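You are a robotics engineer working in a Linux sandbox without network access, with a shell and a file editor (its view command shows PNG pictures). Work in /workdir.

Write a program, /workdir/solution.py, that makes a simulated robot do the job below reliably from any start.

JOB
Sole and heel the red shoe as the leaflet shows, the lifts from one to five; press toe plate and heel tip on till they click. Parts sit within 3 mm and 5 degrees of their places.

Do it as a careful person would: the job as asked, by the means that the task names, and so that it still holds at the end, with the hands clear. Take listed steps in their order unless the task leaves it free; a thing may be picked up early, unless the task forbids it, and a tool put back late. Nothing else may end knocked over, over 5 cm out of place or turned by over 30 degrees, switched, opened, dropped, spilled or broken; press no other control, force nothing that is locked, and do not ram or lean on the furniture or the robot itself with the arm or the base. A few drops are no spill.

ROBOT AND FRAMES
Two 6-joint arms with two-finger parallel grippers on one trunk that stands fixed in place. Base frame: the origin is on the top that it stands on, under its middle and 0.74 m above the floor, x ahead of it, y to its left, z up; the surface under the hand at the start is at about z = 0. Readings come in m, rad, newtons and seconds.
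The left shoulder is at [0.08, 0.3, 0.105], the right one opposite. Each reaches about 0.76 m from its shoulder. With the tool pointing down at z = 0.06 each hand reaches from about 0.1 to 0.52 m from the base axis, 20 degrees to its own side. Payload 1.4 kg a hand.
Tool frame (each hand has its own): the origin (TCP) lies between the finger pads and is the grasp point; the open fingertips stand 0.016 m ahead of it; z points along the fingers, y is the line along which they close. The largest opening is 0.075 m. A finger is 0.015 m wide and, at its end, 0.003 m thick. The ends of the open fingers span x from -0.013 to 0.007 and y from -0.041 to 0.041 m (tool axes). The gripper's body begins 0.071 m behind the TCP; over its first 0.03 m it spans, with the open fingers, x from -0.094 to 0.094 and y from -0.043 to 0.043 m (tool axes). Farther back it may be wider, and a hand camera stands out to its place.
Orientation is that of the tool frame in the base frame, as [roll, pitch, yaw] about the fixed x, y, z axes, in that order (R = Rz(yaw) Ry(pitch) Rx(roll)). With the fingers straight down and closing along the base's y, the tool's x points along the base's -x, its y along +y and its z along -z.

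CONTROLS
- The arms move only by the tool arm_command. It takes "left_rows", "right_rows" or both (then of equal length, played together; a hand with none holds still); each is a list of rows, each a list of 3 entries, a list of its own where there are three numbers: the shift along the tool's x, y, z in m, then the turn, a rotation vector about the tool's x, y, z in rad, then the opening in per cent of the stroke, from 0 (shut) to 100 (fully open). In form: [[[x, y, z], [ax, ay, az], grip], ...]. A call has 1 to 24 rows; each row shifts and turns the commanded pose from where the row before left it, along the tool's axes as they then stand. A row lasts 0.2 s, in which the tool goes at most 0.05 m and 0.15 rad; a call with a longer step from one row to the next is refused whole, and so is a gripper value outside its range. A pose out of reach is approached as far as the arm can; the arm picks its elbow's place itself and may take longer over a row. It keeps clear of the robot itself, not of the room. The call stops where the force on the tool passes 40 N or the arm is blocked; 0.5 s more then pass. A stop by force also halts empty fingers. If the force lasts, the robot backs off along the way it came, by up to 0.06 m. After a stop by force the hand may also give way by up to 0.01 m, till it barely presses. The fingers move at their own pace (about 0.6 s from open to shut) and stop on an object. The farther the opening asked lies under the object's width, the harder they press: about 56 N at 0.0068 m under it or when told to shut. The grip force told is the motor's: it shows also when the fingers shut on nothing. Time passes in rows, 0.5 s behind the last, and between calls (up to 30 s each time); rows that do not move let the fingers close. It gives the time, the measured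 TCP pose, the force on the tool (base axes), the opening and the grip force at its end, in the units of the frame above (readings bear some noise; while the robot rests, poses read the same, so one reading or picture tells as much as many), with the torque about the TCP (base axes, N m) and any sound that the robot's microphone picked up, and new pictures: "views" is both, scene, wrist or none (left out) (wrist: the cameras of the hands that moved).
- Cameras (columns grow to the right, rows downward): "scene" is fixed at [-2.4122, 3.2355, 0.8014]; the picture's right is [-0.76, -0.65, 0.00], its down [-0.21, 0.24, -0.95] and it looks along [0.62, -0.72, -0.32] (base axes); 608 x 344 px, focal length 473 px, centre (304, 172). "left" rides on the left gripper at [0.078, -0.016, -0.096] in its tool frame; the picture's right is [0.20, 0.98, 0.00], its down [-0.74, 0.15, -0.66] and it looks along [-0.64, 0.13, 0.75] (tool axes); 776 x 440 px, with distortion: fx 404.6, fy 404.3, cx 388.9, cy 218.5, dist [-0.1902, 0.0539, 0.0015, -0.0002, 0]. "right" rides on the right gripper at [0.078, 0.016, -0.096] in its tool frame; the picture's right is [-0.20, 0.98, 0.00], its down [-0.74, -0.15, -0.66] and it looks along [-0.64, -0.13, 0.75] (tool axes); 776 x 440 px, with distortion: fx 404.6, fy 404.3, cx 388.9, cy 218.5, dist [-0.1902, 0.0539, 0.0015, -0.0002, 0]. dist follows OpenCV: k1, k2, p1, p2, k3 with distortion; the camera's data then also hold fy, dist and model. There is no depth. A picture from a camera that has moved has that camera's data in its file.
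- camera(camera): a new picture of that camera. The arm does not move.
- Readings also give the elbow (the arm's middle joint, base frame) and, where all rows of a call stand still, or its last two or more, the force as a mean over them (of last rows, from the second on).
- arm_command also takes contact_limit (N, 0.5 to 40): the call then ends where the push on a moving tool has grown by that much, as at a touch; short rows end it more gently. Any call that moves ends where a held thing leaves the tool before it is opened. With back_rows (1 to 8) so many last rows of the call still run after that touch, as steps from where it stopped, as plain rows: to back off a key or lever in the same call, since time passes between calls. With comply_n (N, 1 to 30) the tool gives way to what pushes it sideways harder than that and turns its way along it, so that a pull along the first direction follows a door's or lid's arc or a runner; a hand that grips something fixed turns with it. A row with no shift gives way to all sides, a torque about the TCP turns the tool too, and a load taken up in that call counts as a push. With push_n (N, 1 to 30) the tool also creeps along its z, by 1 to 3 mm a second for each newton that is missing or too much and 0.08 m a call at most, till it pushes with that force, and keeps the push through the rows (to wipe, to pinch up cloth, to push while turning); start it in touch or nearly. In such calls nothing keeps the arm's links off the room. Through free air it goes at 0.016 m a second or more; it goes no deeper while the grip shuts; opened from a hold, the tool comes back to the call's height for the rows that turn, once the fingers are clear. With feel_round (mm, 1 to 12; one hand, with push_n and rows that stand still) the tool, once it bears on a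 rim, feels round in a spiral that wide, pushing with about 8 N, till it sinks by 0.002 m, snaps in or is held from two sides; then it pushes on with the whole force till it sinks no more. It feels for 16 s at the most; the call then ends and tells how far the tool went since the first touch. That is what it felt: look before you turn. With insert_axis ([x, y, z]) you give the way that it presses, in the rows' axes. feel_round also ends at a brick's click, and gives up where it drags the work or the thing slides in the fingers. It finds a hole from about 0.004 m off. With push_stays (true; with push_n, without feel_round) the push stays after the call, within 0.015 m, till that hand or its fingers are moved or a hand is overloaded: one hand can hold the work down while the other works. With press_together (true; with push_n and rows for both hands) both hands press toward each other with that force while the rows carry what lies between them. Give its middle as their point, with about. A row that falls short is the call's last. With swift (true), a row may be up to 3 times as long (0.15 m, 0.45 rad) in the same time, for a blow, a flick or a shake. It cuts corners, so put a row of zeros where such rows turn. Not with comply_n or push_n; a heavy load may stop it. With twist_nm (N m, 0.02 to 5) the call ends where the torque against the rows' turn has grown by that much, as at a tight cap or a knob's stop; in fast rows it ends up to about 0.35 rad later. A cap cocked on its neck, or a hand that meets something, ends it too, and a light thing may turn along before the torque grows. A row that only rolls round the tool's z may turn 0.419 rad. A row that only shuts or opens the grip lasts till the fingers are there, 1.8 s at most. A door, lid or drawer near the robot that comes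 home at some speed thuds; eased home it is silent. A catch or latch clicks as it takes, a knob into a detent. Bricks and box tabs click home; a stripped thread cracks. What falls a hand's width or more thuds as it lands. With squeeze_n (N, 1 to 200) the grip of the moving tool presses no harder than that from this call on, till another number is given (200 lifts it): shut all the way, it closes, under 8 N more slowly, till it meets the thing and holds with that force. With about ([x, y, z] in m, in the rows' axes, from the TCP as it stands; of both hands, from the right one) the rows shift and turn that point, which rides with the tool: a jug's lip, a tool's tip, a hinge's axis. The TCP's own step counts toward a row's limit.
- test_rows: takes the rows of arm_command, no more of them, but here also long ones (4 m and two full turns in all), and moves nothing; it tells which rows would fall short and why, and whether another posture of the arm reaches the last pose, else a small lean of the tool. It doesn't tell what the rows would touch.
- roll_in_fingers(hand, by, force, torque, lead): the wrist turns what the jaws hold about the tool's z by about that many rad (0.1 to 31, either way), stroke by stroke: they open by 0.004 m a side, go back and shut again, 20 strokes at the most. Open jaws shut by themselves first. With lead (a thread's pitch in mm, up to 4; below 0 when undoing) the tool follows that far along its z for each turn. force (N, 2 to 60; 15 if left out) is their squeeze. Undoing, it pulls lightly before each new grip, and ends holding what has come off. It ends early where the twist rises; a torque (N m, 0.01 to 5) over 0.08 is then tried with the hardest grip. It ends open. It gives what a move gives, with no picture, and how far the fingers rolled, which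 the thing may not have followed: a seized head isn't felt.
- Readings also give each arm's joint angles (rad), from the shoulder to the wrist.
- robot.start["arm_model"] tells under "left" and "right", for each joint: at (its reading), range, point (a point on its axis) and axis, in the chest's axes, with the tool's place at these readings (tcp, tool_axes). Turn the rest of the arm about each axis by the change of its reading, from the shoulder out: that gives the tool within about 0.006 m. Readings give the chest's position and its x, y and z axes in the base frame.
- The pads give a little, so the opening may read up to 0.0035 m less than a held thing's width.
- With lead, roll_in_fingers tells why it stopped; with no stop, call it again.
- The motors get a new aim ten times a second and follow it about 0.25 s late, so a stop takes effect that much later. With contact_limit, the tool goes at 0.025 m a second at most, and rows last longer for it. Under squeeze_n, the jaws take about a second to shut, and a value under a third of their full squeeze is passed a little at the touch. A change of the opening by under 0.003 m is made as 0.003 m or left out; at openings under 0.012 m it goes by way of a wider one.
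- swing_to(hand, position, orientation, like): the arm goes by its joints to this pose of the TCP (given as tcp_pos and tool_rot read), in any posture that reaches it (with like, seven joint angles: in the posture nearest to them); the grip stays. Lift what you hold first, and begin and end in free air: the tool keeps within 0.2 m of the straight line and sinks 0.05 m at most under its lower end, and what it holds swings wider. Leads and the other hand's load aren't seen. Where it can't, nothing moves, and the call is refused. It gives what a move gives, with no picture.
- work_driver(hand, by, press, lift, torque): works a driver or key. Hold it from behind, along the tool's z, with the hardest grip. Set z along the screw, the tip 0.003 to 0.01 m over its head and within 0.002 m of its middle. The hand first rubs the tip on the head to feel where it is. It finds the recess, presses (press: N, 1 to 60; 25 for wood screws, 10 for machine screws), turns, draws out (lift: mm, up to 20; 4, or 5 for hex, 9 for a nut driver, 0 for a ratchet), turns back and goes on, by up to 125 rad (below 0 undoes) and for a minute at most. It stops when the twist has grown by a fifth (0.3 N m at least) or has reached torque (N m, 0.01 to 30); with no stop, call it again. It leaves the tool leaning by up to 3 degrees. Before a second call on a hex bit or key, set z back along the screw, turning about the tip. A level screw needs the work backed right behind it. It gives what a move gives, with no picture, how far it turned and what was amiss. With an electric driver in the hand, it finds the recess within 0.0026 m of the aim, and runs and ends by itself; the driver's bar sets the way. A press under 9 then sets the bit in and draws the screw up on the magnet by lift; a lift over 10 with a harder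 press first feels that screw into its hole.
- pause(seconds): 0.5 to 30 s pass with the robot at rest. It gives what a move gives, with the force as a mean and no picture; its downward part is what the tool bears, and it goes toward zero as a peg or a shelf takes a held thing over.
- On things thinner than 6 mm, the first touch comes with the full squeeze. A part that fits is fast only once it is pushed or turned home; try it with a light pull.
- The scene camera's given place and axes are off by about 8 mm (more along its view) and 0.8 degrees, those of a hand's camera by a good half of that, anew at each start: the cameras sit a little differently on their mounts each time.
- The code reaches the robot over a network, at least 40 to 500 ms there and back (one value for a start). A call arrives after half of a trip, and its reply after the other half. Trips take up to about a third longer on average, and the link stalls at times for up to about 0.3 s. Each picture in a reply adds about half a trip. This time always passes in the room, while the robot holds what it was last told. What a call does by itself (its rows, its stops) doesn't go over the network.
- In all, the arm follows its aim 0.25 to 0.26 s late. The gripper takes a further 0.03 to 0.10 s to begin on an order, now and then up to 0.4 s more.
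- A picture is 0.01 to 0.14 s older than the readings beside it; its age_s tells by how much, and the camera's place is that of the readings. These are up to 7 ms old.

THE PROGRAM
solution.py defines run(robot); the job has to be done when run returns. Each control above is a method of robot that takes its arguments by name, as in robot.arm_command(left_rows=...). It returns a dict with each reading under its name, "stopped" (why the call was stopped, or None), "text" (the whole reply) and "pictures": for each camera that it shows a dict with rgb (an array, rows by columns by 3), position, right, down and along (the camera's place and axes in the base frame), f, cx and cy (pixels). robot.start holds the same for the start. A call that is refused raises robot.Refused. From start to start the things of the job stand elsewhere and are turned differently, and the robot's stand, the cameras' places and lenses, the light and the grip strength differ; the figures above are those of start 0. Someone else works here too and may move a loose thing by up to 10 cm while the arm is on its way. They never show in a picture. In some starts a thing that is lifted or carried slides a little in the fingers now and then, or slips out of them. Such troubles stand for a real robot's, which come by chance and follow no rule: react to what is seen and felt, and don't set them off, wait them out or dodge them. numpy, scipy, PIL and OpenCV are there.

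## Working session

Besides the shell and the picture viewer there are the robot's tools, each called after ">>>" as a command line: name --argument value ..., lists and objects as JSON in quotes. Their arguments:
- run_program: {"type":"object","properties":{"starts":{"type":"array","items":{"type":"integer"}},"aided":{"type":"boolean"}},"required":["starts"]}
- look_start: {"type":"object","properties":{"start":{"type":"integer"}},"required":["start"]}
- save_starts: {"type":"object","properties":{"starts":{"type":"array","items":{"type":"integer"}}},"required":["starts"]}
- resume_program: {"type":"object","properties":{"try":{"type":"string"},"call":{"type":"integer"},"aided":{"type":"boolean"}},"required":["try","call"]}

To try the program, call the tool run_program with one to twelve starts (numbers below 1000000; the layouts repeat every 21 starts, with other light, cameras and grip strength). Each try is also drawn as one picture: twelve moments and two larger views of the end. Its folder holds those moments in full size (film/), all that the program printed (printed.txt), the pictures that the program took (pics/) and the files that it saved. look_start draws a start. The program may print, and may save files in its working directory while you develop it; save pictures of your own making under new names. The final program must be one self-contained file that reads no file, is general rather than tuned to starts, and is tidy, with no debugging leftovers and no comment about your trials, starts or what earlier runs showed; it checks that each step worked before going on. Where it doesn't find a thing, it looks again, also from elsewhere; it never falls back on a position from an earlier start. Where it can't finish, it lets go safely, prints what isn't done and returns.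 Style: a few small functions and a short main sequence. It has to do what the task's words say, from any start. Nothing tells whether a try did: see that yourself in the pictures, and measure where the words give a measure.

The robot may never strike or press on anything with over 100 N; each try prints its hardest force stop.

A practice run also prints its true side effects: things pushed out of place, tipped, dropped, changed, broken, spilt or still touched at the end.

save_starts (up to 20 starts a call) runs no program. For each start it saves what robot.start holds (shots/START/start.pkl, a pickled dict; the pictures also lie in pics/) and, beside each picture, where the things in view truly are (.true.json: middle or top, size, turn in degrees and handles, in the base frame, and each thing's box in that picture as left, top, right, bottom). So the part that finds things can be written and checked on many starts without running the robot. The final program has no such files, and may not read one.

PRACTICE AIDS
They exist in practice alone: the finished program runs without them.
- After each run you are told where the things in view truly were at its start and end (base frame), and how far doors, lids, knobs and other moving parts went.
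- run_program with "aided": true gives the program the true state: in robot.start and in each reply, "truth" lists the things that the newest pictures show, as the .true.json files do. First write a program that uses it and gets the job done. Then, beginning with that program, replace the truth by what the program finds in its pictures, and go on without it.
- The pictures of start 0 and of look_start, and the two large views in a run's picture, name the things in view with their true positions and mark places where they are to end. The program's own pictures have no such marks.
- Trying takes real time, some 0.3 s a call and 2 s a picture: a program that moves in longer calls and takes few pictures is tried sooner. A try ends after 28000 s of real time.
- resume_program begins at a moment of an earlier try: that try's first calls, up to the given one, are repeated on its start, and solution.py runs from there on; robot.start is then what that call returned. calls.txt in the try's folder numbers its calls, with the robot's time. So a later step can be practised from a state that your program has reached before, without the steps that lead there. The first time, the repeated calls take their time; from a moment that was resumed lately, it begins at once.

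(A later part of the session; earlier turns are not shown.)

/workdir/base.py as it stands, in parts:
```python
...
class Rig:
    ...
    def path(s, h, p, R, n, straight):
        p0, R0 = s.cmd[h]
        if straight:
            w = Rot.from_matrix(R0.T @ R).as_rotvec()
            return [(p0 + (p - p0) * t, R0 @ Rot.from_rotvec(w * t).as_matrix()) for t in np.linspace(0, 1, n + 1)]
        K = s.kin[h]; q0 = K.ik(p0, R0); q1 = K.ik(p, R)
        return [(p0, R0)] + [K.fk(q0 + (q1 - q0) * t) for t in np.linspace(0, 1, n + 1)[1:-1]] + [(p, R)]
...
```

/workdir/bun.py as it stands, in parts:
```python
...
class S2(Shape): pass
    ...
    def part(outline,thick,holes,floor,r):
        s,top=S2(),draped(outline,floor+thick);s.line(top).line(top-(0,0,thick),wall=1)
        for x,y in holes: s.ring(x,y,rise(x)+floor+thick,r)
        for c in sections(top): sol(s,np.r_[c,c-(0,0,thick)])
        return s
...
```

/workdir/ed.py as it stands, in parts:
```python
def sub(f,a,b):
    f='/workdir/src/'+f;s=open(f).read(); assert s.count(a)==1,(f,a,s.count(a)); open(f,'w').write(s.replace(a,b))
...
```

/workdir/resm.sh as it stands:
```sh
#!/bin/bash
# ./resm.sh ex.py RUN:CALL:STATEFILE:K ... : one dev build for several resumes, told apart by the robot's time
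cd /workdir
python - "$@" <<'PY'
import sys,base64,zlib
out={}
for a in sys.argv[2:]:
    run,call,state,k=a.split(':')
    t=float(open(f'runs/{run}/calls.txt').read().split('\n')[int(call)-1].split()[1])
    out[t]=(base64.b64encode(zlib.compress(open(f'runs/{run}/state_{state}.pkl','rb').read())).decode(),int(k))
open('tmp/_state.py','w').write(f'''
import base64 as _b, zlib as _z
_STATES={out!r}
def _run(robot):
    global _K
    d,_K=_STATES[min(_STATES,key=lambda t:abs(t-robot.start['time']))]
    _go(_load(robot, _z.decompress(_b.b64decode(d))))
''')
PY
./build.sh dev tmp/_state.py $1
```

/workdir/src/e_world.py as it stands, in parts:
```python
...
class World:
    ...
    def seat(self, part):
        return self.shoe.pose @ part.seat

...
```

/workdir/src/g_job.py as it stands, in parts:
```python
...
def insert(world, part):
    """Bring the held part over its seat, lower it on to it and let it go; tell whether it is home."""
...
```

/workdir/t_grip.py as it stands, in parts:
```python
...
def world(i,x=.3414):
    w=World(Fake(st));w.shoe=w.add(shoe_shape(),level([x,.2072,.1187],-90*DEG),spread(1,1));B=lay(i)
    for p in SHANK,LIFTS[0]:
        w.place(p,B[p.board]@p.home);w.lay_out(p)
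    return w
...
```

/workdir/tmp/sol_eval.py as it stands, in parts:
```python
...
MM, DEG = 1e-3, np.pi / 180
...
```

>>> resume_program --try "065_start144" --call 53 --aided true

```text
start 144: the program ran to its end; ended at 122 s after 22 calls; force stops 0; side effects: none; picture: runs/082_start144/film.png
truly, at the start (base frame, m): cork filler middle [0.293, 0.32, 0.022], turned -95.0 degrees; leather sole middle [0.405, 0.365, 0.04], turned -95.0 degrees; heel lift middle [0.448, -0.169, 0.023], turned -104.0 degrees; heel lift middle [0.387, -0.059, 0.023], turned -104.0 degrees; heel lift middle [0.552, -0.101, 0.023], turned -104.0 degrees; heel lift middle [0.365, -0.15, 0.023], turned -104.0 degrees; heel lift middle [0.469, -0.082, 0.023], turned -104.0 degrees; rubber heel tip middle [0.529, -0.192, 0.023], turned -104.0 degrees; parts board middle [0.346, 0.37, 0.027], turned -95.0 degrees; leaflet middle [0.597, 0.234, 0.133], turned -88.0 degrees; parts board middle [0.458, -0.128, 0.01], turned -104.0 degrees
truly, at the end (base frame, m): shank middle [0.341, 0.138, 0.134], turned -90.0 degrees; cork filler middle [0.293, 0.32, 0.022], turned -95.0 degrees; leather sole middle [0.405, 0.365, 0.04], turned -95.0 degrees; heel lift middle [0.448, -0.169, 0.023], turned -104.0 degrees; heel lift middle [0.387, -0.059, 0.023], turned -104.0 degrees; heel lift middle [0.552, -0.101, 0.023], turned -104.0 degrees; heel lift middle [0.365, -0.15, 0.023], turned -104.0 degrees; heel lift middle [0.469, -0.082, 0.023], turned -104.0 degrees; toe plate middle [0.287, 0.261, 0.022], turned -95.0 degrees; rubber heel tip middle [0.529, -0.192, 0.023], turned -104.0 degrees; parts board middle [0.346, 0.37, 0.027], turned -95.0 degrees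; leaflet middle [0.597, 0.234, 0.133], turned -88.0 degrees; parts board middle [0.458, -0.128, 0.01], turned -104.0 degrees
RESULT shank 2 True [-0.3 -0.4  0.4] yaw 0 tilt 0
cpu 4
```

>>> resume_program --try "065_start145" --call 53 --aided true

```text
start 145: the program ran to its end; ended at 148 s after 59 calls; force stops 0; side effects: none; picture: runs/083_start145/film.png
truly, at the start (base frame, m): leather sole middle [0.358, 0.371, 0.04], turned -100.0 degrees; heel lift middle [0.413, -0.077, 0.023], turned -85.0 degrees; rubber heel tip middle [0.42, -0.171, 0.023], turned -85.0 degrees; parts board middle [0.3, 0.381, 0.027], turned -100.0 degrees; leaflet middle [0.581, 0.234, 0.133], turned -84.0 degrees; parts board middle [0.332, -0.133, 0.01], turned -85.0 degrees
truly, at the end (base frame, m): shank middle [0.341, 0.138, 0.134], turned -90.0 degrees; leather sole middle [0.358, 0.371, 0.04], turned -100.0 degrees; heel lift middle [0.336, -0.175, 0.023], turned -85.0 degrees; heel lift middle [0.243, -0.091, 0.023], turned -85.0 degrees; heel lift middle [0.413, -0.077, 0.023], turned -85.0 degrees; heel lift middle [0.251, -0.184, 0.023], turned -85.0 degrees; heel lift middle [0.328, -0.086, 0.023], turned -85.0 degrees; rubber heel tip middle [0.42, -0.171, 0.023], turned -85.0 degrees; leaflet middle [0.581, 0.234, 0.133], turned -84.0 degrees; parts board middle [0.3, 0.381, 0.027], turned -100.0 degrees; parts board middle [0.332, -0.133, 0.01], turned -85.0 degrees
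RESULT shank 3 True [-0.3 -0.4  0.4] yaw 0 tilt 0
cpu 8
```

```bash
cd /workdir && cat build.sh && wc -l src/*.py && cat r22.sh
```

```text
#!/bin/bash
# ./build.sh [dev]
cd /workdir
python - "$@" <<'PY'
import glob,sys
fs=sorted(glob.glob('src/[a-y]_*.py'))+(['src/z_dev.py'] if 'dev' in sys.argv else [])
s='\n\n\n'.join(open(f).read().strip('\n') for f in fs)+'\n'
for a in sys.argv[1:]:
    if a.endswith('.py'): s+=open(a).read()
open('solution.py','w').write(s);compile(s,'solution.py','exec');print(len(s.split('\n')),'lines')
PY
   91 src/a_geom.py
  275 src/b_shape.py
  263 src/c_vision.py
  177 src/d_arm.py
  276 src/e_world.py
   75 src/f_route.py
  630 src/g_job.py
  142 src/z_dev.py
 1929 total
./resm.sh ex22.py 065_start148:658:641_insert:1009 065_start157:85:85_fit_part:1001 065_start141:123:123_insert:104 065_start141:122:123_insert:100 065_start139:99:99_insert:102 065_start139:98:99_insert:106 065_start144:110:110_insert:101 065_start144:109:110_insert:105 065_start145:121:121_insert:103 065_start145:120:121_insert:107 065_start139:51:51_insert:0 065_start141:49:49_insert:1 065_start144:53:53_insert:2 065_start145:53:53_insert:3
```

```bash
cd /workdir && cat src/g_job.py
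```

```text
# ---------------------------------------------------------------- getting ready

def find_shoe(world):
    arm = world.left
    for pan in (0.4, 0.7, 0.1, 1.0, 0.55, -0.2):
        arm.swing(tucked(np.r_[pan, arm.at[1:5], pan]))
        if world.spot_shoe(arm):
            return
    raise Failed("the red shoe is not to be seen")


def view_shoe(world, arm, along, yaw, distance):
    """Look at a place along the shoe from one side."""
    shoe = world.shoe.pose
    use(world, arm)
    if gaze(world, arm, apply(shoe, np.array([along, 0, 0.015])), heading(shoe) + yaw * DEG, distance):
        world.look(arm)


def calibrate(world):
    """Fit the cameras to the fingers, find the shoe and look at it from all sides that the work needs."""
    for arm in world.arms:
        for _ in range(3):
            travel(world, arm)
            if world.fit_fingers(arm):
                break
            arm.shift((0, 0, -0.03))
        else:
            raise Failed(f"the {arm.hand} camera does not show the fingers")
    find_shoe(world)
    left, right = world.arms
    for side in (0.05, 90, 0.21), (0.13, 60, 0.2), (0.06, 20, 0.22), (0.07, 130, 0.2):
        view_shoe(world, left, *side)
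    for part, lean in (TOE_PLATE, 28), (LIFTS[0], 15), (SOLE, -18):
        travel(world, left, up(0.05) @ world.seat(part) @ part.grip(lean * DEG).pose)
        world.look(left)
    for side in (0.14, 140, 0.23), (0.12, 110, 0.22), (0.15, 170, 0.21):
        view_shoe(world, right, *side)
    travel(world, right)


# ---------------------------------------------------------------- finding and taking parts

def use(world, arm):
    """Rest the other arm, out of this one's way."""
    other = world.other(arm)
    if np.abs(other.q - resting(other)).max() > 0.1:
        travel(world, other)


OPEN_TABLE = (0.2, 0.1)
SURVEY = [(0.26, 0), (0.31, 20), (0.19, 25), (0.37, 28), (0.27, 55), (0.41, 8), (0.18, -10), (0.38, 55), (0.3, -28),
          (0.17, 65), (0.3, 76), (0.2, -50)]


def outward(arm, point):
    return np.arctan2(*(point - arm.points[0])[1::-1])


def confirm(world, part, turns=(20, -20, 50, -50), least=0.6):
    """Look at a part where it is expected, from a side where a mere drawing does not pass. Gives the arm that saw it."""
    mark = world.places[part]
    point = mark.pose[:3, 3]
    arm, yaw, distance = world.left, heading(world.shoe.pose) + 60 * DEG, 0.17
    if point[2] < 0.1:
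        arm = world.nearer(point)[0]
        yaw, distance = outward(arm, point), 0.21
    use(world, arm)
    for turn in turns:
        if gaze(world, arm, point, yaw + turn * DEG, distance):
            fit = world.look(arm)[1].get(mark)
            if fit and fit.support > least and fit.weakest > least / 2 and fit.share > 0.5 and world.stands_out(part):
                return arm
    world.forget(part)
    return None


def seek(world, part):
    """Look around for a part, first where it was last. Gives the side of it that is seen."""
    hint = world.last.get(part.name, (world.right if part in HEEL_PARTS else world.left).points[0] + (0.26, 0, 0))
    stops = [(arm, arm.points[0] * (1, 1, 0) + reach * np.array([np.cos(pan), np.sin(pan), 0]), 0)
             for arm in world.arms for reach, pan in np.array(SURVEY) * (1, DEG)]
    if part.name in world.last:
        stops += [(world.left, apply(world.shoe.pose, np.array([along, 0, 0.03])), 0) for along in (0.03, 0.15)]
        stops += [(world.nearer(hint)[0], hint * (1, 1, 0), turn) for turn in (25, -25)]
    stops.sort(key=lambda stop: norm((stop[1] - hint)[:2]))
    for arm, point, turn in stops + [(arm, point, 35) for arm, point, _ in stops]:
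        use(world, arm)
        if gaze(world, arm, point, outward(arm, point) + turn * DEG, 0.26):
            votes = Counter()
            lost, side = part.name in world.last, world.spot(arm, part, votes)
            if side and (arm := confirm(world, side)) and lost:
                side = world.spot(arm, part, votes) or side
                confirm(world, side, (-35, 55, -10, 20))
            if side in world.places:
                world.lay_out(side)
                return side
    raise Failed(f"the {part.name} is not to be seen")


def ease(world, arm, part, T, width, ample=MM):
    """How freely the hand stands at T and comes down to it: over 0 it can, and at 1 there is ample room."""
    score = 1
    for height, give in (0, 0), (0.015, 0), (0.045, 0.3):
        if score > 0:
            score = min(score, (arm.margin(up(height) @ T) + give) / 0.07 - 1)
    for height, wanted in (0.0025, MM), (0.015, ample), (0.03, ample), (0.045, ample):
        if score > 0:
            score = min(score, clearance(world, arm, up(height) @ T, width, part) / wanted)
    return score


def gets_down(arm, T):
    """Whether the arm can come down to T and a little beyond without meeting the robot itself."""
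    return arm.reaches(up(0.02) @ T, pose((-0.004, 0, -0.003)) @ T)


def setting_grips(world, part):
    """The grips in which the left hand can set a part, the best first."""
    over = up(part.entry + 3 * MM) @ world.seat(part)
    return sorted((grip for grip in part.setting_grips() if world.left.margin(over @ grip.pose) > 0.07),
                  key=lambda grip: world.left.margin(over @ grip.pose) < 0.13)


def options(world, part):
    """Groups of grips with their arm, the best first, and whether the part can be set in them."""
    arms = world.nearer(world.places[part].pose[:3, 3])
    if arms[0] is world.left and part.side > 0:
        yield world.left, setting_grips(world, part), True
    ways = product(arms, (0, 7, -7, 13, -13, 20, -20), range(len(part.holds)), (0, np.pi))
    for arm, cant, hold, turn in sorted(ways, key=lambda way: part.pointed(way[2])):
        yield arm, [part.grip(lean * DEG, cant * DEG, hold, turn) for lean in (15, 25, 5, -5, -15, 35, -25)], False


def choose_grip(world, part):
    """The arm, grip and opening to take a part with, and whether it can then be set without a new grip."""
    rest = world.rest(part)
    for arm, grips, direct in options(world, part):
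        grips = [grip for grip in grips
                 if all(norm(log(inv(T) @ rest @ grip.pose) / spread(8, 9)) > 1 for T in world.blocked)]
        for gap in 12 * MM, 6 * MM:
            eases = [ease(world, arm, part, rest @ grip.pose, min(grip.width + gap, 0.075)) for grip in grips]
            for k in np.argsort(np.negative(eases), kind="stable"):
                if eases[k] > 0 and gets_down(arm, rest @ grips[k].pose):
                    return arm, grips[k], min(grips[k].width + gap, 0.075), direct
    return None


def lift(world, arm):
    """Draw the hand straight up till it is clear."""
    T = arm.tool()
    height = next((h for h in (0.02, 0.035) if clearance(world, arm, up(h) @ T) > 0.004), 0.05)
    arm.go(up(height) @ T, gain=0)


def approach(world, arm, part, grip, opening):
    """Bring the open fingers down round a part, looking on the way. Where they bear on the table they ease off."""
    mark, raised = world.places[part], 0
    wide = min(clearance(world, arm, up(h) @ mark.pose @ grip.pose, 0.075, part) for h in (0.015, 0.045)) > 0.004
    arm.open(0.075 if wide else opening)
    travel(world, arm, up(0.045) @ mark.pose @ grip.pose)
    for step, height in enumerate((0.015, 0.006, 0, 0, 0, 0, 0, 0)):
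        if mark not in world.look(arm)[1]:
            world.forget(part)
            raise Missed(f"The {part.name} is not where it was.")
        T = mark.pose @ grip.pose
        if arm.force[2] > 7 and arm.tool()[2, 3] < T[2, 3] + 2 * MM:
            arm.press(1)
            raised = max(0, arm.tool()[2, 3] - T[2, 3])
        T = up(raised) @ T
        if np.abs(log(inv(arm.tool()) @ T) / spread((1.2, 1.2, 0.6), 1.5)).max() < max(1, step - 4):
            return
        if step == 1:
            arm.open(opening)
        if not arm.go(up(height) @ T, gain=0.7 if step else 1, contact_limit=12) and arm.tool()[2, 3] > T[2, 3] + 2.5 * MM:
            break
    world.blocked.append(T)
    raise Missed(f"Something is in the hand's way at the {part.name}.")


def shut(arm, part, T, grip):
    """Shut the fingers on a part at T; tell whether they hold it."""
    arm.open(0, squeeze_n=10 if part.black else 200)
    if abs(arm.width - grip.width) < 5 * MM:
        grasp = inv(arm.tool()) @ T
        arm.held, arm.span, arm.grasp = part, grip.width, pose((0, -(grasp @ grip.hold)[1, 3], 0)) @ grasp
        arm.grasps = [arm.grasp]
    return arm.held is part


def pick(world, arm, part, grip, opening):
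    """Take a part from where it lies."""
    use(world, arm)
    approach(world, arm, part, grip, opening)
    if not shut(arm, part, world.places[part].pose, grip):
        world.blocked.append(arm.tool())
        raise Missed(f"The fingers missed the {part.name}.")
    world.blocked, world.stock = [], [other for other in world.stock if other is not part]
    del world.places[part]
    lift(world, arm)
    world.look(arm)


def let_go(world, arm):
    """Open the fingers a little and draw them up; expect the part where it was."""
    part, T = arm.held, arm.tool() @ arm.grasp
    arm.held = None
    arm.open(arm.width + 8 * MM)
    lift(world, arm)
    arm.open(0.075)
    return T


def handiness(world, part, rest):
    """How freely the hands could take a part that lay at rest, from 0 to 1."""
    grips = [part.grip(lean * DEG, 0, hold, turn)
             for lean, hold, turn in product((5, 15, 25), range(len(part.holds)), (0, np.pi))]
    score, arm, grip = max(((ease(world, arm, part, rest @ grip.pose, grip.width + 12 * MM, 8 * MM), arm, grip)
                            for arm, grip in product(world.arms, grips)), key=lambda way: way[0])
    return score if score > 0 and gets_down(arm, rest @ grip.pose) else 0


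def drags(world, part):
    """Shifts that meet nothing, else that only brush a low edge; short ones by a board, and none away behind the shoe.

    The best make the part handy, or take it toward the open table or off what it leans on."""
    def merit(shift):
        way = norm((T[:3, 3] + shift)[:2] - OPEN_TABLE)
        return 0.2 * handiness(world, part, pose(shift) @ T) + shift @ T[:3, 2] - way - norm(shift) / 4

    T = world.rest(part)
    outline = apply(up(0.003) @ T, part.shape.points[::4])
    tight = min(world.distances(outline, part).min(), 0) - MM
    lengths = (0.03, 0.06, 0.09) if world.board_gaps(part, T).min() > 3 * MM else (0.03,)
    shifts = np.array([length * level((0, 0, 0), yaw * DEG)[:3, 0] for length, yaw in product(lengths, range(0, 360, 20))])
    shifts = shifts[shifts[:, 0] < max(0.011, world.shoe.pose[0, 3] - T[0, 3])]
    gaps = np.array([world.distances(np.vstack([outline + t * shift for t in np.arange(1, 10) / 9]), part).min()
                     for shift in shifts])
    return sorted(shifts[gaps > (tight if gaps.max() > tight else tight - 4 * MM)], key=merit, reverse=True)[:18]


def touches(world, part):
    """Poses, leaning this way and that, in which shut fingertips rest on top of a part; near its middle first."""
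    T, rng = world.rest(part), np.random.default_rng(len(world.shots))
    inner, tips = apply(T @ up(-part.thick / 2), part.face), np.array(list(product((7, -3.8), (-2.8, 2.8), [16]))) * MM
    for inward in np.linspace(0.8, -1.2, 2500).clip(0):
        spot = np.average(rng.choice(inner, 2), 0, rng.random(2))
        column = spot + inward * (inner.mean(0) - spot) + np.outer(np.arange(-20, 60), (0, 0, MM))
        within = column[part.shape.distances(apply(inv(T), column)) < 0]
        if len(within):
            turn = pointing(rng.uniform(-np.pi, np.pi), 58 * DEG * rng.random() ** 0.6) @ level((0, 0, 0), rng.uniform(0, 6.3))
            yield pose(within[-1]) @ turn @ pose(-tips[apply(turn, tips)[:, 2].argmin()])


def choose_stroke(world, part):
    """The arm, the first pose of its fingertips and the shift for dragging a part."""
    def fits(T):
        return arm.margin(T) > 0.07 and clearance(world, arm, up(0.004) @ T, 0, part) > spare

    def behind(T, way):
        """Rubber does not follow fingertips that press on it, so they come down behind it."""
        far = ((apply(T, np.array([0, 0, 0.016])) - outline) @ way).max() + 0.012
        return pose(-far * way - (0, 0, part.thick)) @ T

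    shifts, outline, stroke = drags(world, part), apply(world.rest(part), part.shape.points), None
    for spare in 2 * MM, -1.5 * MM:
        for T, arm in product(touches(world, part), world.arms):
            if shifts and norm(T[:3, 3] - arm.points[0]) < 0.57 and all(fits(T @ up(-back)) for back in (0, 0.025, 0.05)):
                for k, shift in enumerate(shifts):
                    start = behind(T, unit(shift)) if part.black else T
                    end = pose(shift) @ start
                    way = [start @ up(-0.05), start, pose(shift / 2) @ start, end, end @ up(-0.04)]
                    if all(map(fits, way[::-1])) and arm.reaches(*way):
                        shifts, stroke = shifts[:k], (arm, start, shift)
                        break
        if stroke:
            return stroke
    raise Failed(f"the {part.name} lies out of reach")


def rake(world, part):
    """Drag a part that cannot be gripped where it lies, pressing lightly with shut fingertips."""
    (arm, T, shift), mark = choose_stroke(world, part), world.places[part]
    touch = inv(mark.pose) @ T
    use(world, arm)
    arm.open(0, squeeze_n=10)
    travel(world, arm, up(0.008) @ T @ up(-0.05))
    for back in 0.025, 0.005, 0:
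        world.look(arm)
        arm.go(up(0.006) @ mark.pose @ touch @ up(-back), contact_limit=12)
    arm.press(5)
    if arm.tool()[2, 3] < (mark.pose @ touch)[2, 3] + 5 * MM:
        arm.press(6, shift + 0.008 * unit(shift))
    clear = up(0.012) @ arm.tool()
    for back in 0, 0, 0.04:
        arm.go(clear @ up(-back), gain=1)
    world.forget(part)
    world.last[part.name] = mark.pose[:3, 3] + shift
    travel(world, arm)
    arm.open(0.075)


def check_board(world, part):
    """See whether the board of a part still stands where it did, by the next part on it."""
    for other in world.stock:
        if other.board is part.board and other.name != part.name:
            return world.lay_out(locate(world, other))


def berths(world, lying):
    """Poses for a thing with these points on the bare table, from between the arms outward."""
    grid = product(np.arange(0.14, 0.42, 0.02), np.arange(-0.22, 0.56, 0.02))
    for place in sorted(grid, key=lambda place: norm(np.subtract(place, OPEN_TABLE))):
        if world.distances(np.array([[*place, 0.005]])) > 0.02:
            poses = [level((*place, 0), yaw) for yaw in np.arange(0, 360, 20) * DEG]
            yield from (T for T in poses if world.distances(apply(T, lying)).min() > 0.015)


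def choose_berth(world, arm):
    """The tool's pose for laying the held part down where the left hand then takes it best."""
    part, grips = arm.held, (setting_grips(world, arm.held) or arm.held.setting_grips())[:2]
    tool = part.lying @ inv(arm.grasp)
    excess = max(0., np.pi - tilt(tool) - 33 * DEG)
    tool = pose(turn=excess * unit(np.cross([0, 0, 1], tool[:3, 2]))) @ tool
    points = apply(tool, np.r_[hand_points(round(arm.width, 3))[0], apply(arm.grasp, part.shape.points)])
    tool, best, chosen = up(-points[:, 2].min()) @ tool, 0, None
    for k, T in enumerate(berths(world, apply(part.lying, part.shape.points[::4]))):
        score = ease(world, arm, part, T @ tool, arm.width + 8 * MM, 8 * MM)
        if score > best:
            taking = max(ease(world, world.left, part, T @ part.lying @ grip.pose, grip.width + 12 * MM, 8 * MM)
                         for grip in grips)
            score = min(score, max(taking, 0.01))
        if score > best and arm.reaches(up(0.04) @ T @ tool, T @ tool):
            best, chosen = score, T @ tool
        if best > max(1 - (k + 1) / 400, 0.01 * (k < 1000)):
            break
    if chosen is None:
        raise Failed(f"there is no room to lay the {part.name} down")
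    return chosen


def set_down(world, arm):
    """Lay the held part on the table."""
    use(world, arm)
    part, T = arm.held, choose_berth(world, arm)
    travel(world, arm, up(0.04) @ T)
    world.look(arm)
    arm.go(up(0.008) @ T, gain=1)
    arm.shift((0, 0, -0.016), pace=0.002, contact_limit=5)
    world.place(part, let_go(world, arm))
    world.look(arm)


def choose_meeting(world, giver, taker):
    """The giver's pose for holding its part up between the arms, and the taker's grip on the part's other side."""
    part, tool = giver.held.other, inv(giver.grasp @ giver.held.overturned())
    grips = [part.grip(lean * DEG, 0, hold, turn) for lean, hold, turn in product((5, 20), range(len(part.holds)), (0, np.pi))]
    grips = [grip for grip in grips if finger_shape(giver.width).distances(
        apply(inv(tool) @ up(-0.004) @ grip.pose, hand_points(round(grip.width, 3))[0])).min() > 0.005]
    places = [level((0.25, 0, 0.28), yaw * DEG) @ pose(turn=(-np.sign(taker.points[0, 1]) * np.pi / 2, 0, 0))
              @ pose(turn=(0, 0, roll * DEG)) for yaw, roll in product((0, -20, 20), range(0, 360, 20))]
    places = [T for T in places if giver.margin(T @ tool) > 0.1 and clearance(world, giver, T @ tool) > 0.01]
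    choices = [(min(giver.margin(T @ tool), taker.margin(T @ grip.pose), taker.margin(T @ up(0.06) @ grip.pose)), T, grip)
               for T, grip in product(places, grips) if clearance(world, taker, T @ grip.pose) > 0.01]
    margin, T, grip = max(choices, key=lambda choice: choice[0], default=(0, None, None))
    if margin < 0.1:
        raise Missed(f"The hands cannot pass the {part.name} in this grip.")
    return T @ tool, grip


def turn_over(world, giver):
    """Pass the held part to the other hand, which takes it from its other side. Gives that arm."""
    taker, part = world.other(giver), giver.held.other
    T, grip = choose_meeting(world, giver, taker)
    travel(world, giver, T)
    world.place(part, giver.tool() @ giver.grasp @ giver.held.overturned(), 3, 2)
    mark = world.places[part]
    away = 0.06 * mark.pose[:3, 2]
    try:
        travel(world, taker, pose(away) @ mark.pose @ grip.pose)
        for height in 0.025, 0.008, -0.002, -0.002:
            world.look(taker)
            taker.go(mark.pose @ up(height) @ grip.pose, contact_limit=10)
    finally:
        del world.places[part]
    if not shut(taker, part, mark.pose, grip):
        taker.open(0.075)
        taker.shift(away)
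        raise Missed(f"The fingers missed the {part.name}.")
    giver.held = None
    giver.open(0.075)
    giver.shift(-away)
    taker.shift(away)
    return taker


# ---------------------------------------------------------------- setting parts

def miss(world, part, T):
    """How far a part at T lies beside its seat, how far over it at its pins, and how far over or under it anywhere."""
    points = np.r_[part.pins[:2], part.face]
    off = apply(inv(world.seat(part)) @ T, points) - points
    return norm(off[:, :2], axis=1).max(), off[:2, 2].max(), np.abs(off[:, 2]).max()


def align(world, part, aim, turns, **options):
    """Bring the held part to a pose relative to its seat, looking after each move; tell how it misses the seat."""
    arm = world.left
    for _ in range(turns):
        arm.go(world.seat(part) @ aim @ inv(arm.grasp), **options)
        world.look(arm)
        beside, _, over = miss(world, part, arm.tool() @ arm.grasp @ inv(aim))
        if (beside < 0.6 * MM and over < 1.3 * MM) or arm.force[2] > 15:
            break
    return miss(world, part, arm.tool() @ arm.grasp)


def thread(world, part):
    """Get the held part on to its pins, trying a little to each side if it stops on them; press it on if it clicks."""
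    presses = 0
    for x, y in np.array([(0, 0), (0, 0), (0, 1), (0, -1), (1, 0), (-1, 0), (0, 2), (0, -2)]) * 0.8 * MM:
        align(world, part, pose((x, y, part.entry + 0.002)), 7)
        world.left.heard = ""
        _, height, _ = align(world, part, pose((x, y, part.entry - 0.004)), 1, gain=0.3, pace=0.002)
        if height < part.entry - (1.2 if part.clicks else 2.2) * MM:
            if not part.clicks or click(world.left):
                return True
            presses += 1
        align(world, part, up(part.entry + 0.006), 1, gain=0.3)
        if presses == 2:
            break
    return False


def click(arm):
    """Press down ever harder till a click is heard, then ease off; tell whether there was one."""
    for force in 14, 22, 30:
        if "snap" not in arm.heard:
            arm.press(force)
    arm.press(2)
    return "snap" in arm.heard


def lower(world, part):
    """Lower the held part the rest of the way, anew while it is seen to stop on a rim; then take the load off the hand."""
    for attempt in range(3):
        hover = up(part.rim + (2 + attempt) * MM)
        align(world, part, hover, 1, gain=0.3, pace=0.004, contact_limit=12)
        if part not in LIFTS:
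            align(world, part, hover, 3, contact_limit=12)
        beside, _, over = align(world, part, up(part.rim / 4), 1, gain=0.3, pace=0.002)
        if part in LIFTS or over < 0.75 * part.rim or beside < (0.7 + 0.15 * attempt) * MM:
            break
    for _ in range(4):
        if world.left.force[2] > 8:
            world.left.shift((0, 0, MM))


def insert(world, part):
    """Bring the held part over its seat, lower it on to it and let it go; tell whether it is home."""
    arm = world.left
    travel(world, arm, up(part.entry + 0.018) @ world.seat(part) @ inv(arm.grasp))
    world.look(arm)
    align(world, part, up(part.entry + 0.006), 1, gain=1)
    if part is HEEL_TIP:
        arm.open(0, squeeze_n=200)
        world.look(arm)
    if part is not CORK and not thread(world, part):
        set_down(world, arm)
        world.forget(part)
        return False
    if not part.clicks:
        lower(world, part)
    let_go(world, arm)
    return part.clicks or settle(world, part)


def inspect(world, part):
    """Look for a part at its seat and expect it where it seems to be. Gives how well it shows there, or 0."""
    arm = world.left
    view = world.snap(arm)
    whole = Shape().add(world.shoe.shape, np.eye(4)).add(part.shape, part.seat)
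    fit = view.track(whole, inv(arm.camera()) @ world.shoe.pose, 2 * world.doubt(arm, world.shoe))
    if fit.support > 0.55:
        world.note(arm, {world.shoe: fit})
    tight = spread((0.5, 0.5, 0.3), (0.3, 0.3, 1))
    fit, _ = view.beside(part).check(part, inv(arm.camera()) @ world.seat(part), tight, spread(2, 4))
    world.place(part, arm.camera() @ fit.pose, 3)
    shows = fit.support > 0.55 - part.faint / 2 and fit.share > 0.3 and (world.seat(part) - world.places[part].pose)[2, 3] < 2 * MM
    return fit.support * (shows and (part.name not in world.last or view.covers(part, fit.pose)))


def examine(world, part):
    """Inspect a part from where the left hand is, then from other sides."""
    yield inspect(world, part)
    for side in (0.1, 90, 0.23), (0.13, 60, 0.21), (0.06, 110, 0.21):
        view_shoe(world, world.left, *side)
        yield inspect(world, part)


def seated(world, part):
    beside, _, over = miss(world, part, world.places[part].pose)
    return beside < 2 * MM and over < 1.5 * MM


def descend(world, T, heights):
    """Bring the left hand down toward a pose over the shoe, looking on the way."""
    travel(world, world.left, up(0.025) @ T)
    for height in heights:
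        world.look(world.left)
        world.left.go(up(height) @ T, pace=0.003, contact_limit=8)


def press_on(world, part):
    """Press with shut fingertips on a part that sits loosely on its pins."""
    arm, T = world.left, up(part.thick) @ world.places[part].pose @ setting_grips(world, part)[0].pose
    world.forget(part)
    arm.open(0, squeeze_n=10)
    descend(world, T, (0.01, 0.005, 0.003))
    arm.press(4)
    click(arm)


def sweep(world, part, hold, gap):
    """Close the fingers gently over the hollow, so that a part which hangs on its rim drops in."""
    arm, rim, width = world.left, up(part.rim) @ world.seat(part), part.holds[hold][1]
    poses = [rim @ pose(aside * MM * part.holds[hold][0][:3, 0]) @ part.grip(lean * DEG, 0, hold, turn).pose
             for aside, lean, turn in product((0, 3, -3, 6, -6), (15, -15, 25, -25), (0, np.pi))]
    world.forget(part)
    arm.open(width + 2 * gap)
    descend(world, max(poses, key=lambda T: ease(world, arm, part, T, arm.width)), (0.008, 0.002, 0, 0))
    arm.open(width - 5 * MM, squeeze_n=10)
    arm.open(width + 5 * MM)


def settle(world, part):
    """Work a part that was let go or lost at its seat home; tell whether it is. In doubt, a hollow is swept both ways."""
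    for tries in range(7):
        support, hollow = next(filter(None, examine(world, part)), 0), part.floor < 0
        sure = "snap" in world.left.heard if part.clicks else support > 0.65 or tries > 1 or not hollow
        if support and sure and seated(world, part):
            return True
        beside, _, over = miss(world, part, world.places[part].pose)
        if support and tries < 6 and hollow and beside < 8 * MM and over < 12 * MM:
            sweep(world, part, 1 - tries % 2, np.clip(beside + 2.5 * MM, 5 * MM, 8 * MM))
        elif support and tries < 2 and part.clicks and beside < 3 * MM and over < 6 * MM:
            press_on(world, part)
        else:
            return False
        lift(world, world.left)
        world.left.open(0.075)


def locate(world, part):
    """The side of a part that lies up, once it has been seen where it is."""
    for side in part, part.other:
        if side in world.places and confirm(world, side, least=0.6 - side.faint):
            return side
    return seek(world, part)


def advance(world, part):
    """Find the part and take the next step with it; tell whether it is home."""
    if part not in world.places and part.name in world.last:
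        if norm((world.last[part.name] - world.seat(part)[:3, 3]) / (0.03, 0.03, 0.08)) < 1 and settle(world, part):
            return True
    side = locate(world, part)
    choice = choose_grip(world, side)
    if not choice:
        rake(world, side)
        check_board(world, part)
        return False
    arm, grip, opening, direct = choice
    pick(world, arm, side, grip, opening)
    if direct:
        return insert(world, part)
    set_down(world, arm if side is part else turn_over(world, arm))
    return False


def recover(world):
    """After a miss or a slip: lay down what is still held, note where to look for the rest, and get the hands clear."""
    for arm in world.arms:
        if arm.held and arm.width > 2 * MM:
            arm.grasps, arm.span = [], arm.width
            with suppress(Failed):
                set_down(world, arm)
        if arm.held:
            world.last[arm.held.name], arm.held = (arm.tool() @ arm.grasp)[:3, 3], None
        if clearance(world, arm, arm.tool()) < 0.012:
            if not arm.opening:
                arm.open(arm.width + 8 * MM)
            lift(world, arm)
        arm.open(0.075)


def fit_part(world, part):
    for _ in range(20):
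        try:
            if advance(world, part):
                return world.join(part)
        except Missed as trouble:
            print(trouble)
            recover(world)
    raise Failed(f"the {part.name} could not be set")


def review(world):
    """Look at the finished shoe once more: the parts that close it must still sit in their seats."""
    for part in TOE_PLATE, HEEL_TIP:
        if not any(shows and seated(world, part) for shows in examine(world, part)):
            world.loose.append(part)
    if world.loose:
        raise Failed("a last look does not show every part in its seat")


def run(robot):
    world = World(robot)
    try:
        calibrate(world)
        locate(world, LIFTS[0])
        for part in PARTS:
            fit_part(world, part)
        review(world)
    except (Failed, robot.Refused) as trouble:
        print(f"Stopped: {trouble}. Not done: {', '.join(part.name for part in world.loose)}.")
    with suppress(Failed, robot.Refused):
        recover(world)
        for arm in world.arms:
            travel(world, arm)
```

```bash
cd /workdir && cat ed.py && cat resm.sh && cat ex22.py && cat src/z_dev.py | head -150
```

```text
def sub(f,a,b):
    f='/workdir/src/'+f;s=open(f).read(); assert s.count(a)==1,(f,a,s.count(a)); open(f,'w').write(s.replace(a,b))
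def between(f,a,b,new):
    f='/workdir/src/'+f;s=open(f).read();i=s.index(a);j=len(s) if b is None else s.index(b,i);open(f,'w').write(s[:i]+new+s[j:])
#!/bin/bash
# ./resm.sh ex.py RUN:CALL:STATEFILE:K ... : one dev build for several resumes, told apart by the robot's time
cd /workdir
python - "$@" <<'PY'
import sys,base64,zlib
out={}
for a in sys.argv[2:]:
    run,call,state,k=a.split(':')
    t=float(open(f'runs/{run}/calls.txt').read().split('\n')[int(call)-1].split()[1])
    out[t]=(base64.b64encode(zlib.compress(open(f'runs/{run}/state_{state}.pkl','rb').read())).decode(),int(k))
open('tmp/_state.py','w').write(f'''
import base64 as _b, zlib as _z
_STATES={out!r}
def _run(robot):
    global _K
    d,_K=_STATES[min(_STATES,key=lambda t:abs(t-robot.start['time']))]
    _go(_load(robot, _z.decompress(_b.b64decode(d))))
''')
PY
./build.sh dev tmp/_state.py $1

def _go(world):
    """resume at an insert state; release the part beside its hollow by offsets, then settle"""
    _D.loud=False;_D.save=True;_D.world=world;r=world.left.robot
    for a in world.arms: a.read(r.start);a.aim=a.reading;a.limits[0]=-1.45,1.45
    if _K>=1000:
        part=PARTS[_K-1000]; recover(world)
        try: fit_part(world,part);print('DONE',_terr(part) if part in _D.truth else '')
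        except Failed as e: print('FAILED',e)
        return
    k,way=divmod(_K,100); part=PARTS[k]; arm=world.left
    global lower
    def lower(world,part):
        if part is CORK: off=pose(2.6*MM*np.array([np.cos(way*np.pi/4),np.sin(way*np.pi/4),0]))
        else: off=pose(part.pins[0])@level((0,0,0),(1.6 if way%2 else -1.6)*DEG*(1+way//2*.5))@pose(-part.pins[0])
        align(world,part,up(part.rim+3*MM)@off,1,gain=.3,pace=.004,contact_limit=12)
        align(world,part,up(part.rim+2*MM)@off,4,contact_limit=12)
    print('RESULT',part.name,way,insert(world,part),_terr(part) if part in _D.truth else '')
_descend=descend
def descend(world,T,heights):
    _say('  target',_md(log(inv(world.shoe.pose)@T))[:3],'clear',round(1e3*clearance(world,world.left,up(.0025)@T),1),'w',world.left.width); _descend(world,T,heights); _say('  reached',_md(log(inv(T)@world.left.tool())))
# ================================================================ development only
import pickle as _pickle, time as _time, traceback as _tb
np.set_printoptions(precision=2, suppress=True, linewidth=220)
def _sh():
    x = _D.world.shoe.pose[0, 3]
    return level([min((.3414, .2914), key=lambda v: abs(v - x)), .2072, .1187], -90 * DEG)
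_D = SimpleNamespace(n=0, log=[], truth={}, t0=_time.process_time(), save=True, rt=0, loud=False, inject=0, rng=None, moving=False, drops=0)
def _inject(kw):
    key = next(k for k in kw if k.endswith('_rows')); rows = kw[key]
    if _D.moving and rows[0][2] == 0 and _D.moving.held and _D.drops > 0 and _D.rng.random() < _D.inject:
        k = int(_D.rng.integers(1, len(rows) + 1)); z = [0, 0, 0]; _D.drops -= 1
        kw[key] = rows[:min(k, 20)] + [r[:2] + [100] for r in rows[min(k, 20):][:1]] + [[z, z, 100], [z, z, 0]]
        _say('INJECT', _D.moving.held.name, k, len(rows))
def _md(v): return np.r_[v[:3] / MM, v[3:] / DEG].round(1)
def _tpart(x):
    n = x['name']
    if n == 'heel lift': return LIFTS[int(np.argmin(np.abs(np.array([.05, .048, .046, .043, .041]) - x['size'][1])))]
    return {'cork filler': CORK, 'leather sole': SOLE, 'rubber heel tip': HEEL_TIP, 'shank': SHANK, 'toe plate': TOE_PLATE}.get(n)
def _say(*a):
    s = f"[{_D.n} {_D.rt:.0f}s] " + ' '.join(map(str, a))
    with open('log.txt', 'a') as h: h.write(s + '\n')
    if _D.loud: print(s)
def print(*a, _p=print):
    _p(*a)
    if not _D.loud:
        with open('log.txt', 'a') as h: h.write('>>>> ' + ' '.join(map(str, a)) + '\n')
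class _Robot:
    def __init__(s, r): s.r = r; s.start = r.start; s.Refused = r.Refused; _D.log.append(('start', {}, r.start))
    def __getattr__(s, name):
        def call(**kw):
            if name == 'arm_command' and _D.inject: _inject(kw)
            rep = getattr(s.r, name)(**kw); _D.n += 1; _D.rt = rep.get('time', _D.rt)
            keep = {k: v for k, v in rep.items() if k != 'pictures'}
            keep['pictures'] = {c: {k: v for k, v in p.items() if k != 'rgb'} for c, p in rep.get('pictures', {}).items()}
            _D.log.append((name, kw, keep))
            if rep.get('truth'): _D.truth = {_tpart(x): x for x in rep['truth'] if _tpart(x)}
            odd = [l for l in rep['text'].split('\n') if not l.startswith(('stopped in', 'time', 'left_', 'right_', 'chest', 'left joints', 'right joints', 'truth', 'stops so far', 'head pan')) and 'joints allow' not in l and 'hardest press' not in l]
            if name not in ('camera', 'test_rows') and (odd or rep['stopped']): _say('   !!', str(rep['stopped'])[:75], odd)
            return rep
        return call
def _overlay(view, items, name):
    if not _D.save: return
    im = view.rgb.astype(np.uint8)[:, :, ::-1].copy()
    for shape, T, B in items:
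        keep = view.blockers; view.blockers = [b for b in keep if b[0] is not shape]
        p, n = view.edges(shape, T, B); view.blockers = keep
        if not len(p): continue
        uv = project(apply(T, p)); d, f = view.measure(uv, n, 2)
        for u, dd, ff in zip(uv, d, f):
            cv2.circle(im, tuple(np.rint(u * 16).astype(int)), 10, (0, 255, 0) if ff * np.exp(-(dd / 1.2) ** 2) > .3 else (255, 0, 255), -1, cv2.LINE_AA, 4)
    cv2.imwrite(f'o{_D.n:03d}.jpg', im, [cv2.IMWRITE_JPEG_QUALITY, 88])
def _name(world, m): return 'shoe' if m is world.shoe else next((p.name.replace(' ', '')[:5] + '~' * (p.side < 0) for p, k in world.places.items() if k is m), '?')
_look, _held, _note = World.look, World.fit_held, World.note
def _look2(world, arm):
    _D.world = world; view, fits = _look(world, arm); eye = inv(arm.camera())
    items = [(m.shape, f.pose, []) for m, f in fits.items()] + ([(arm.held.shape, inv(arm.mount) @ arm.grasp, [])] if arm.held else [])
    _overlay(view, items, '')
    s = ' '.join(f"{_name(world, m)}:{f.support:.2f}/{f.weakest:.1f}/{f.share:.1f}" for m, f in fits.items())
    extra = ''
    if arm.held:
        p = arm.held; e = log(inv(world.shoe.pose @ p.seat) @ arm.tool() @ arm.grasp)
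        if norm(e[:3]) < .07 and p.side > 0:
            extra = f" seat {_md(e)}"
            if p in _D.truth: extra += f" T{_terr(p)}"
    _say('  look', arm.hand[0], s, 'loc', _md(log(arm.local))[:3], 'F', arm.force, extra)
    return view, fits
def _terr(p):
    _SH = _sh(); x = _D.truth[p]; P = apply(_SH @ p.seat, p.shape.points); m = (P.min(0) + P.max(0)) / 2; d = _SH[:3, :3].T @ (np.array(x['centre']) - m)
    return f"{(d / MM).round(1)} yaw {x['yaw'] + 90:.0f} tilt {x.get('tilt')}"
def _held2(world, view, arm):
    g = arm.grasp; p = arm.held
    try: _held(world, view, arm)
    except Missed:
        _overlay(view, [(p.shape, inv(arm.mount) @ g, [])], ''); _say('  held LOST width', arm.width); raise
    view.blockers.pop(); f = view.refine(p.shape, inv(arm.mount) @ arm.grasp, spread(.01, .01), reaches=(2,)); view.blockers.append((p.shape, f.pose))
    d = _md(log(inv(g) @ arm.grasp))
    if np.abs(d).max() > .25 or f.support < .6: _say(f'  held {f.support:.2f}/{f.share:.1f} moved', d, 'w', arm.width)
World.look, World.fit_held = _look2, _held2
class _P(_pickle.Pickler):
    def persistent_id(s, o):
        if isinstance(o, _Robot): return ('robot', 0)
        if isinstance(o, Part): return ('part', (PARTS + [p.other for p in PARTS]).index(o))
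        if isinstance(o, type) and globals().get(o.__name__) is o: return ('cls', o.__name__)
def _snap(world, f):
    with open(f, 'wb') as h: _P(h, 4).dump(world)
def _load(robot, data):
    import io
    class U(_pickle.Unpickler):
        def persistent_load(s, k): return robot if k[0] == 'robot' else (PARTS + [p.other for p in PARTS])[k[1]] if k[0] == 'part' else globals()[k[1]]
    w = U(io.BytesIO(data)).load()
    if not hasattr(w, 'stock'): w.stock = [p for p in w.loose if p in w.places]
    return w
def _trace(name, show=None):
    f = globals()[name]
    def g(world, *a, **k):
        if name in ('insert', 'pick', 'fit_part') and _D.save: _snap(world, f'state_{_D.n}_{name}.pkl')
        _say(name, *[getattr(x, 'name', getattr(x, 'hand', '')) + '~' * (getattr(x, 'side', 1) < 0) for x in a])
        r = f(world, *a, **k)
        if show: show(world, a, r)
        return r
    globals()[name] = g
def _ins(world, a, r):
    p = a[0]
    _say('  inspected', p.name, r, _md(log(inv(world.seat(p)) @ world.places[p].pose)), _terr(p) if p in _D.truth else '')
for _n in 'calibrate fit_part seek pick set_down turn_over insert let_go recover rake'.split(): _trace(_n)
for _n in 'confirm thread lower sweep press_on settle advance'.split(): _trace(_n, lambda w, a, r, n=_n: _say('  ', n, '->', r))
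_trace('inspect', _ins)
_trace('choose_berth', lambda w, a, r: _say('  berth', _md(log(r @ a[0].grasp))))
_trace('choose_grip', lambda w, a, r: _say('  NO GRIP', _md(log(w.places[a[0]].pose))) if not r else _say('  grip', r[0].hand, 'tilt', round(180 - tilt(r[1].pose) / DEG), _md(log(r[1].hold)), r[2:], 'at', _md(log(w.places[a[0]].pose))))
_trace('choose_stroke', lambda w, a, r: _say('  stroke', r[0].hand, 'tilt', round(180 - tilt(r[1]) / DEG), r[1][:3, 3], r[2]))
_check = View.check
def _check2(view, part, T, tight, wide, *a):
    fit, moved = _check(view, part, T, tight, wide, *a); shape = part.shape
    _D.fit = fit
    if moved or not view.blockers[0][0] or fit.support < .6 or _D.insp: _say(f'    check {fit.support:.2f}/{fit.share:.1f}', moved, _md(log(inv(T) @ fit.pose)))
    if _D.insp: _overlay(view, [(shape, fit.pose, [])], '')
    return fit, moved
View.check = _check2
_D.insp = False
_inspect = inspect
def inspect(world, part):
    _D.insp = True
    try: return _inspect(world, part)
    finally: _D.insp = False
_swing = Arm.swing
def _swing2(arm, *a, **k):
    _D.moving = arm
    try: return _swing(arm, *a, **k)
    finally: _D.moving = False
Arm.swing = _swing2
_seek = seek
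def seek(world, part):
    r = _seek(world, part); x = _D.truth.get(part, {})
    _say('  FOUND', part.name, r.side, _md(log(world.places[r].pose)), 'truth', x.get('centre'), x.get('tilt'))
    return r
_run = run
def run(robot):
    try: _run(_Robot(robot))
    except Exception: _tb.print_exc(); print(_tb.format_exc())
    finally:
        print('cpu', round(_time.process_time() - _D.t0))
        if _D.save: _pickle.dump(_D.log, open('log.pkl', 'wb'))
```

```bash
cd /workdir && awk 'length>125 {print FILENAME": "FNR": "length}' src/[a-g]*.py; cat odd.sh; cat ex21.py
```

```text
src/b_shape.py: 218: 127
src/c_vision.py: 205: 127
src/e_world.py: 171: 128
src/g_job.py: 251: 127
src/g_job.py: 357: 127
src/g_job.py: 489: 131
#!/bin/bash
# ./odd.sh NNN : only the out-of-the-ordinary lines of a batch, and the worst true miss of the seated parts
cd /workdir
for d in runs/$1_start*; do echo "== ${d#runs/}"; grep -a "inspected.*False\|>>>>\|NO GRIP\|\] rake\|\] sweep\|thread -> False\|confirm -> None\|FOUND\|turn_over" $d/log.txt | grep -av "cpu" | tail -n +3 | cut -c1-150
python - $d <<'P'
import sys,re,numpy as np
L=[l for l in open(sys.argv[1]+'/log.txt',errors='ignore') if 'inspected' in l and 'True' in l]
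w=np.zeros(5)
for l in L:
    m=re.search(r'\] \[(.*?)\] yaw (-?\d+) tilt (\d+)',l)
    if m: w=np.maximum(w,np.abs([*map(float,m[1].split()),float(m[2]),float(m[3])]))
print('   inspected',len(L),'worst',w)
P
done

_route = route
def route(world, arm, q, least):
    st = _route(world, arm, q, least); full = [arm.q, *st]; ends = arm.tool(), arm.tool(q); gaps = []
    for k, (a, b) in enumerate(zip(full, full[1:])):
        for t in np.linspace(0, 1, 11)[1:]:
            A = arm.tool(a + t * (b - a))
            if min(norm(A[:3, 3] - e[:3, 3]) for e in ends) > .025: gaps.append((clearance(world, arm, A), k, t, A[:3, 3]))
    if gaps:
        g = min(gaps, key=lambda g: g[0])
        if g[0] < .009:
            _say('  TIGHT', arm.hand, getattr(arm.held, 'name', None), round(g[0] * 1e3, 1), f'seg {g[1]}/{len(st)} t {g[2]:.1f}', (g[3] * 1e3).round(), 'ends', *[((e[:3, 3] * 1e3).round(), round(1e3 * clearance(world, arm, e))) for e in ends])
            if g[0] < .004: _snap(world, f'tight_{_D.n}.pkl')
    return st
```

```bash
cd /workdir && cat > tmp/e90.py <<'E'
import sys; sys.path.insert(0,'/workdir')
from ed import *
sub('g_job.py','''    shows = fit.support > 0.55 - part.faint / 2 and fit.share > 0.3 and (world.seat(part) - world.places[part].pose)[2, 3] < 2 * MM
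''','''    sunk = (world.seat(part) - world.places[part].pose)[2, 3]
    shows = fit.support > 0.55 - part.faint / 2 and fit.share > 0.3 and sunk < 2 * MM
''')
E
python tmp/e90.py && bash r22.sh
```

```text
1973 lines
```

>>> resume_program --try "065_start148" --call 658 --aided true

```text
start 148: the program ran to its end; ended at 857 s after 19 calls; force stops 0; side effects: none; picture: runs/084_start148/film.png
truly, at the start (base frame, m): leather sole middle [0.401, 0.406, 0.04], turned -76.0 degrees; heel lift middle [0.386, -0.195, 0.023], turned -113.0 degrees; heel lift middle [0.499, -0.145, 0.023], turned -113.0 degrees; heel lift middle [0.421, -0.112, 0.023], turned -113.0 degrees; rubber heel tip middle [0.463, -0.231, 0.023], turned -113.0 degrees; parts board middle [0.344, 0.392, 0.027], turned -76.0 degrees; parts board middle [0.402, -0.157, 0.01], turned -113.0 degrees; leaflet middle [0.61, 0.215, 0.133], turned -93.0 degrees
truly, at the end (base frame, m): leather sole middle [0.339, 0.115, 0.139], turned -90.0 degrees; heel lift middle [0.341, 0.2, 0.127], turned -90.0 degrees; heel lift middle [0.341, 0.199, 0.133], turned -90.0 degrees; heel lift middle [0.341, 0.199, 0.139], turned -90.0 degrees; heel lift middle [0.341, 0.198, 0.145], turned -90.0 degrees; heel lift middle [0.341, 0.197, 0.151], turned -90.0 degrees; rubber heel tip middle [0.341, 0.196, 0.158], turned -90.0 degrees; parts board middle [0.344, 0.392, 0.027], turned -76.0 degrees; leaflet middle [0.61, 0.215, 0.133], turned -93.0 degrees; parts board middle [0.402, -0.157, 0.01], turned -113.0 degrees
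DONE [ 0.6 -0.4  0.7] yaw 0 tilt 0
cpu 2
```

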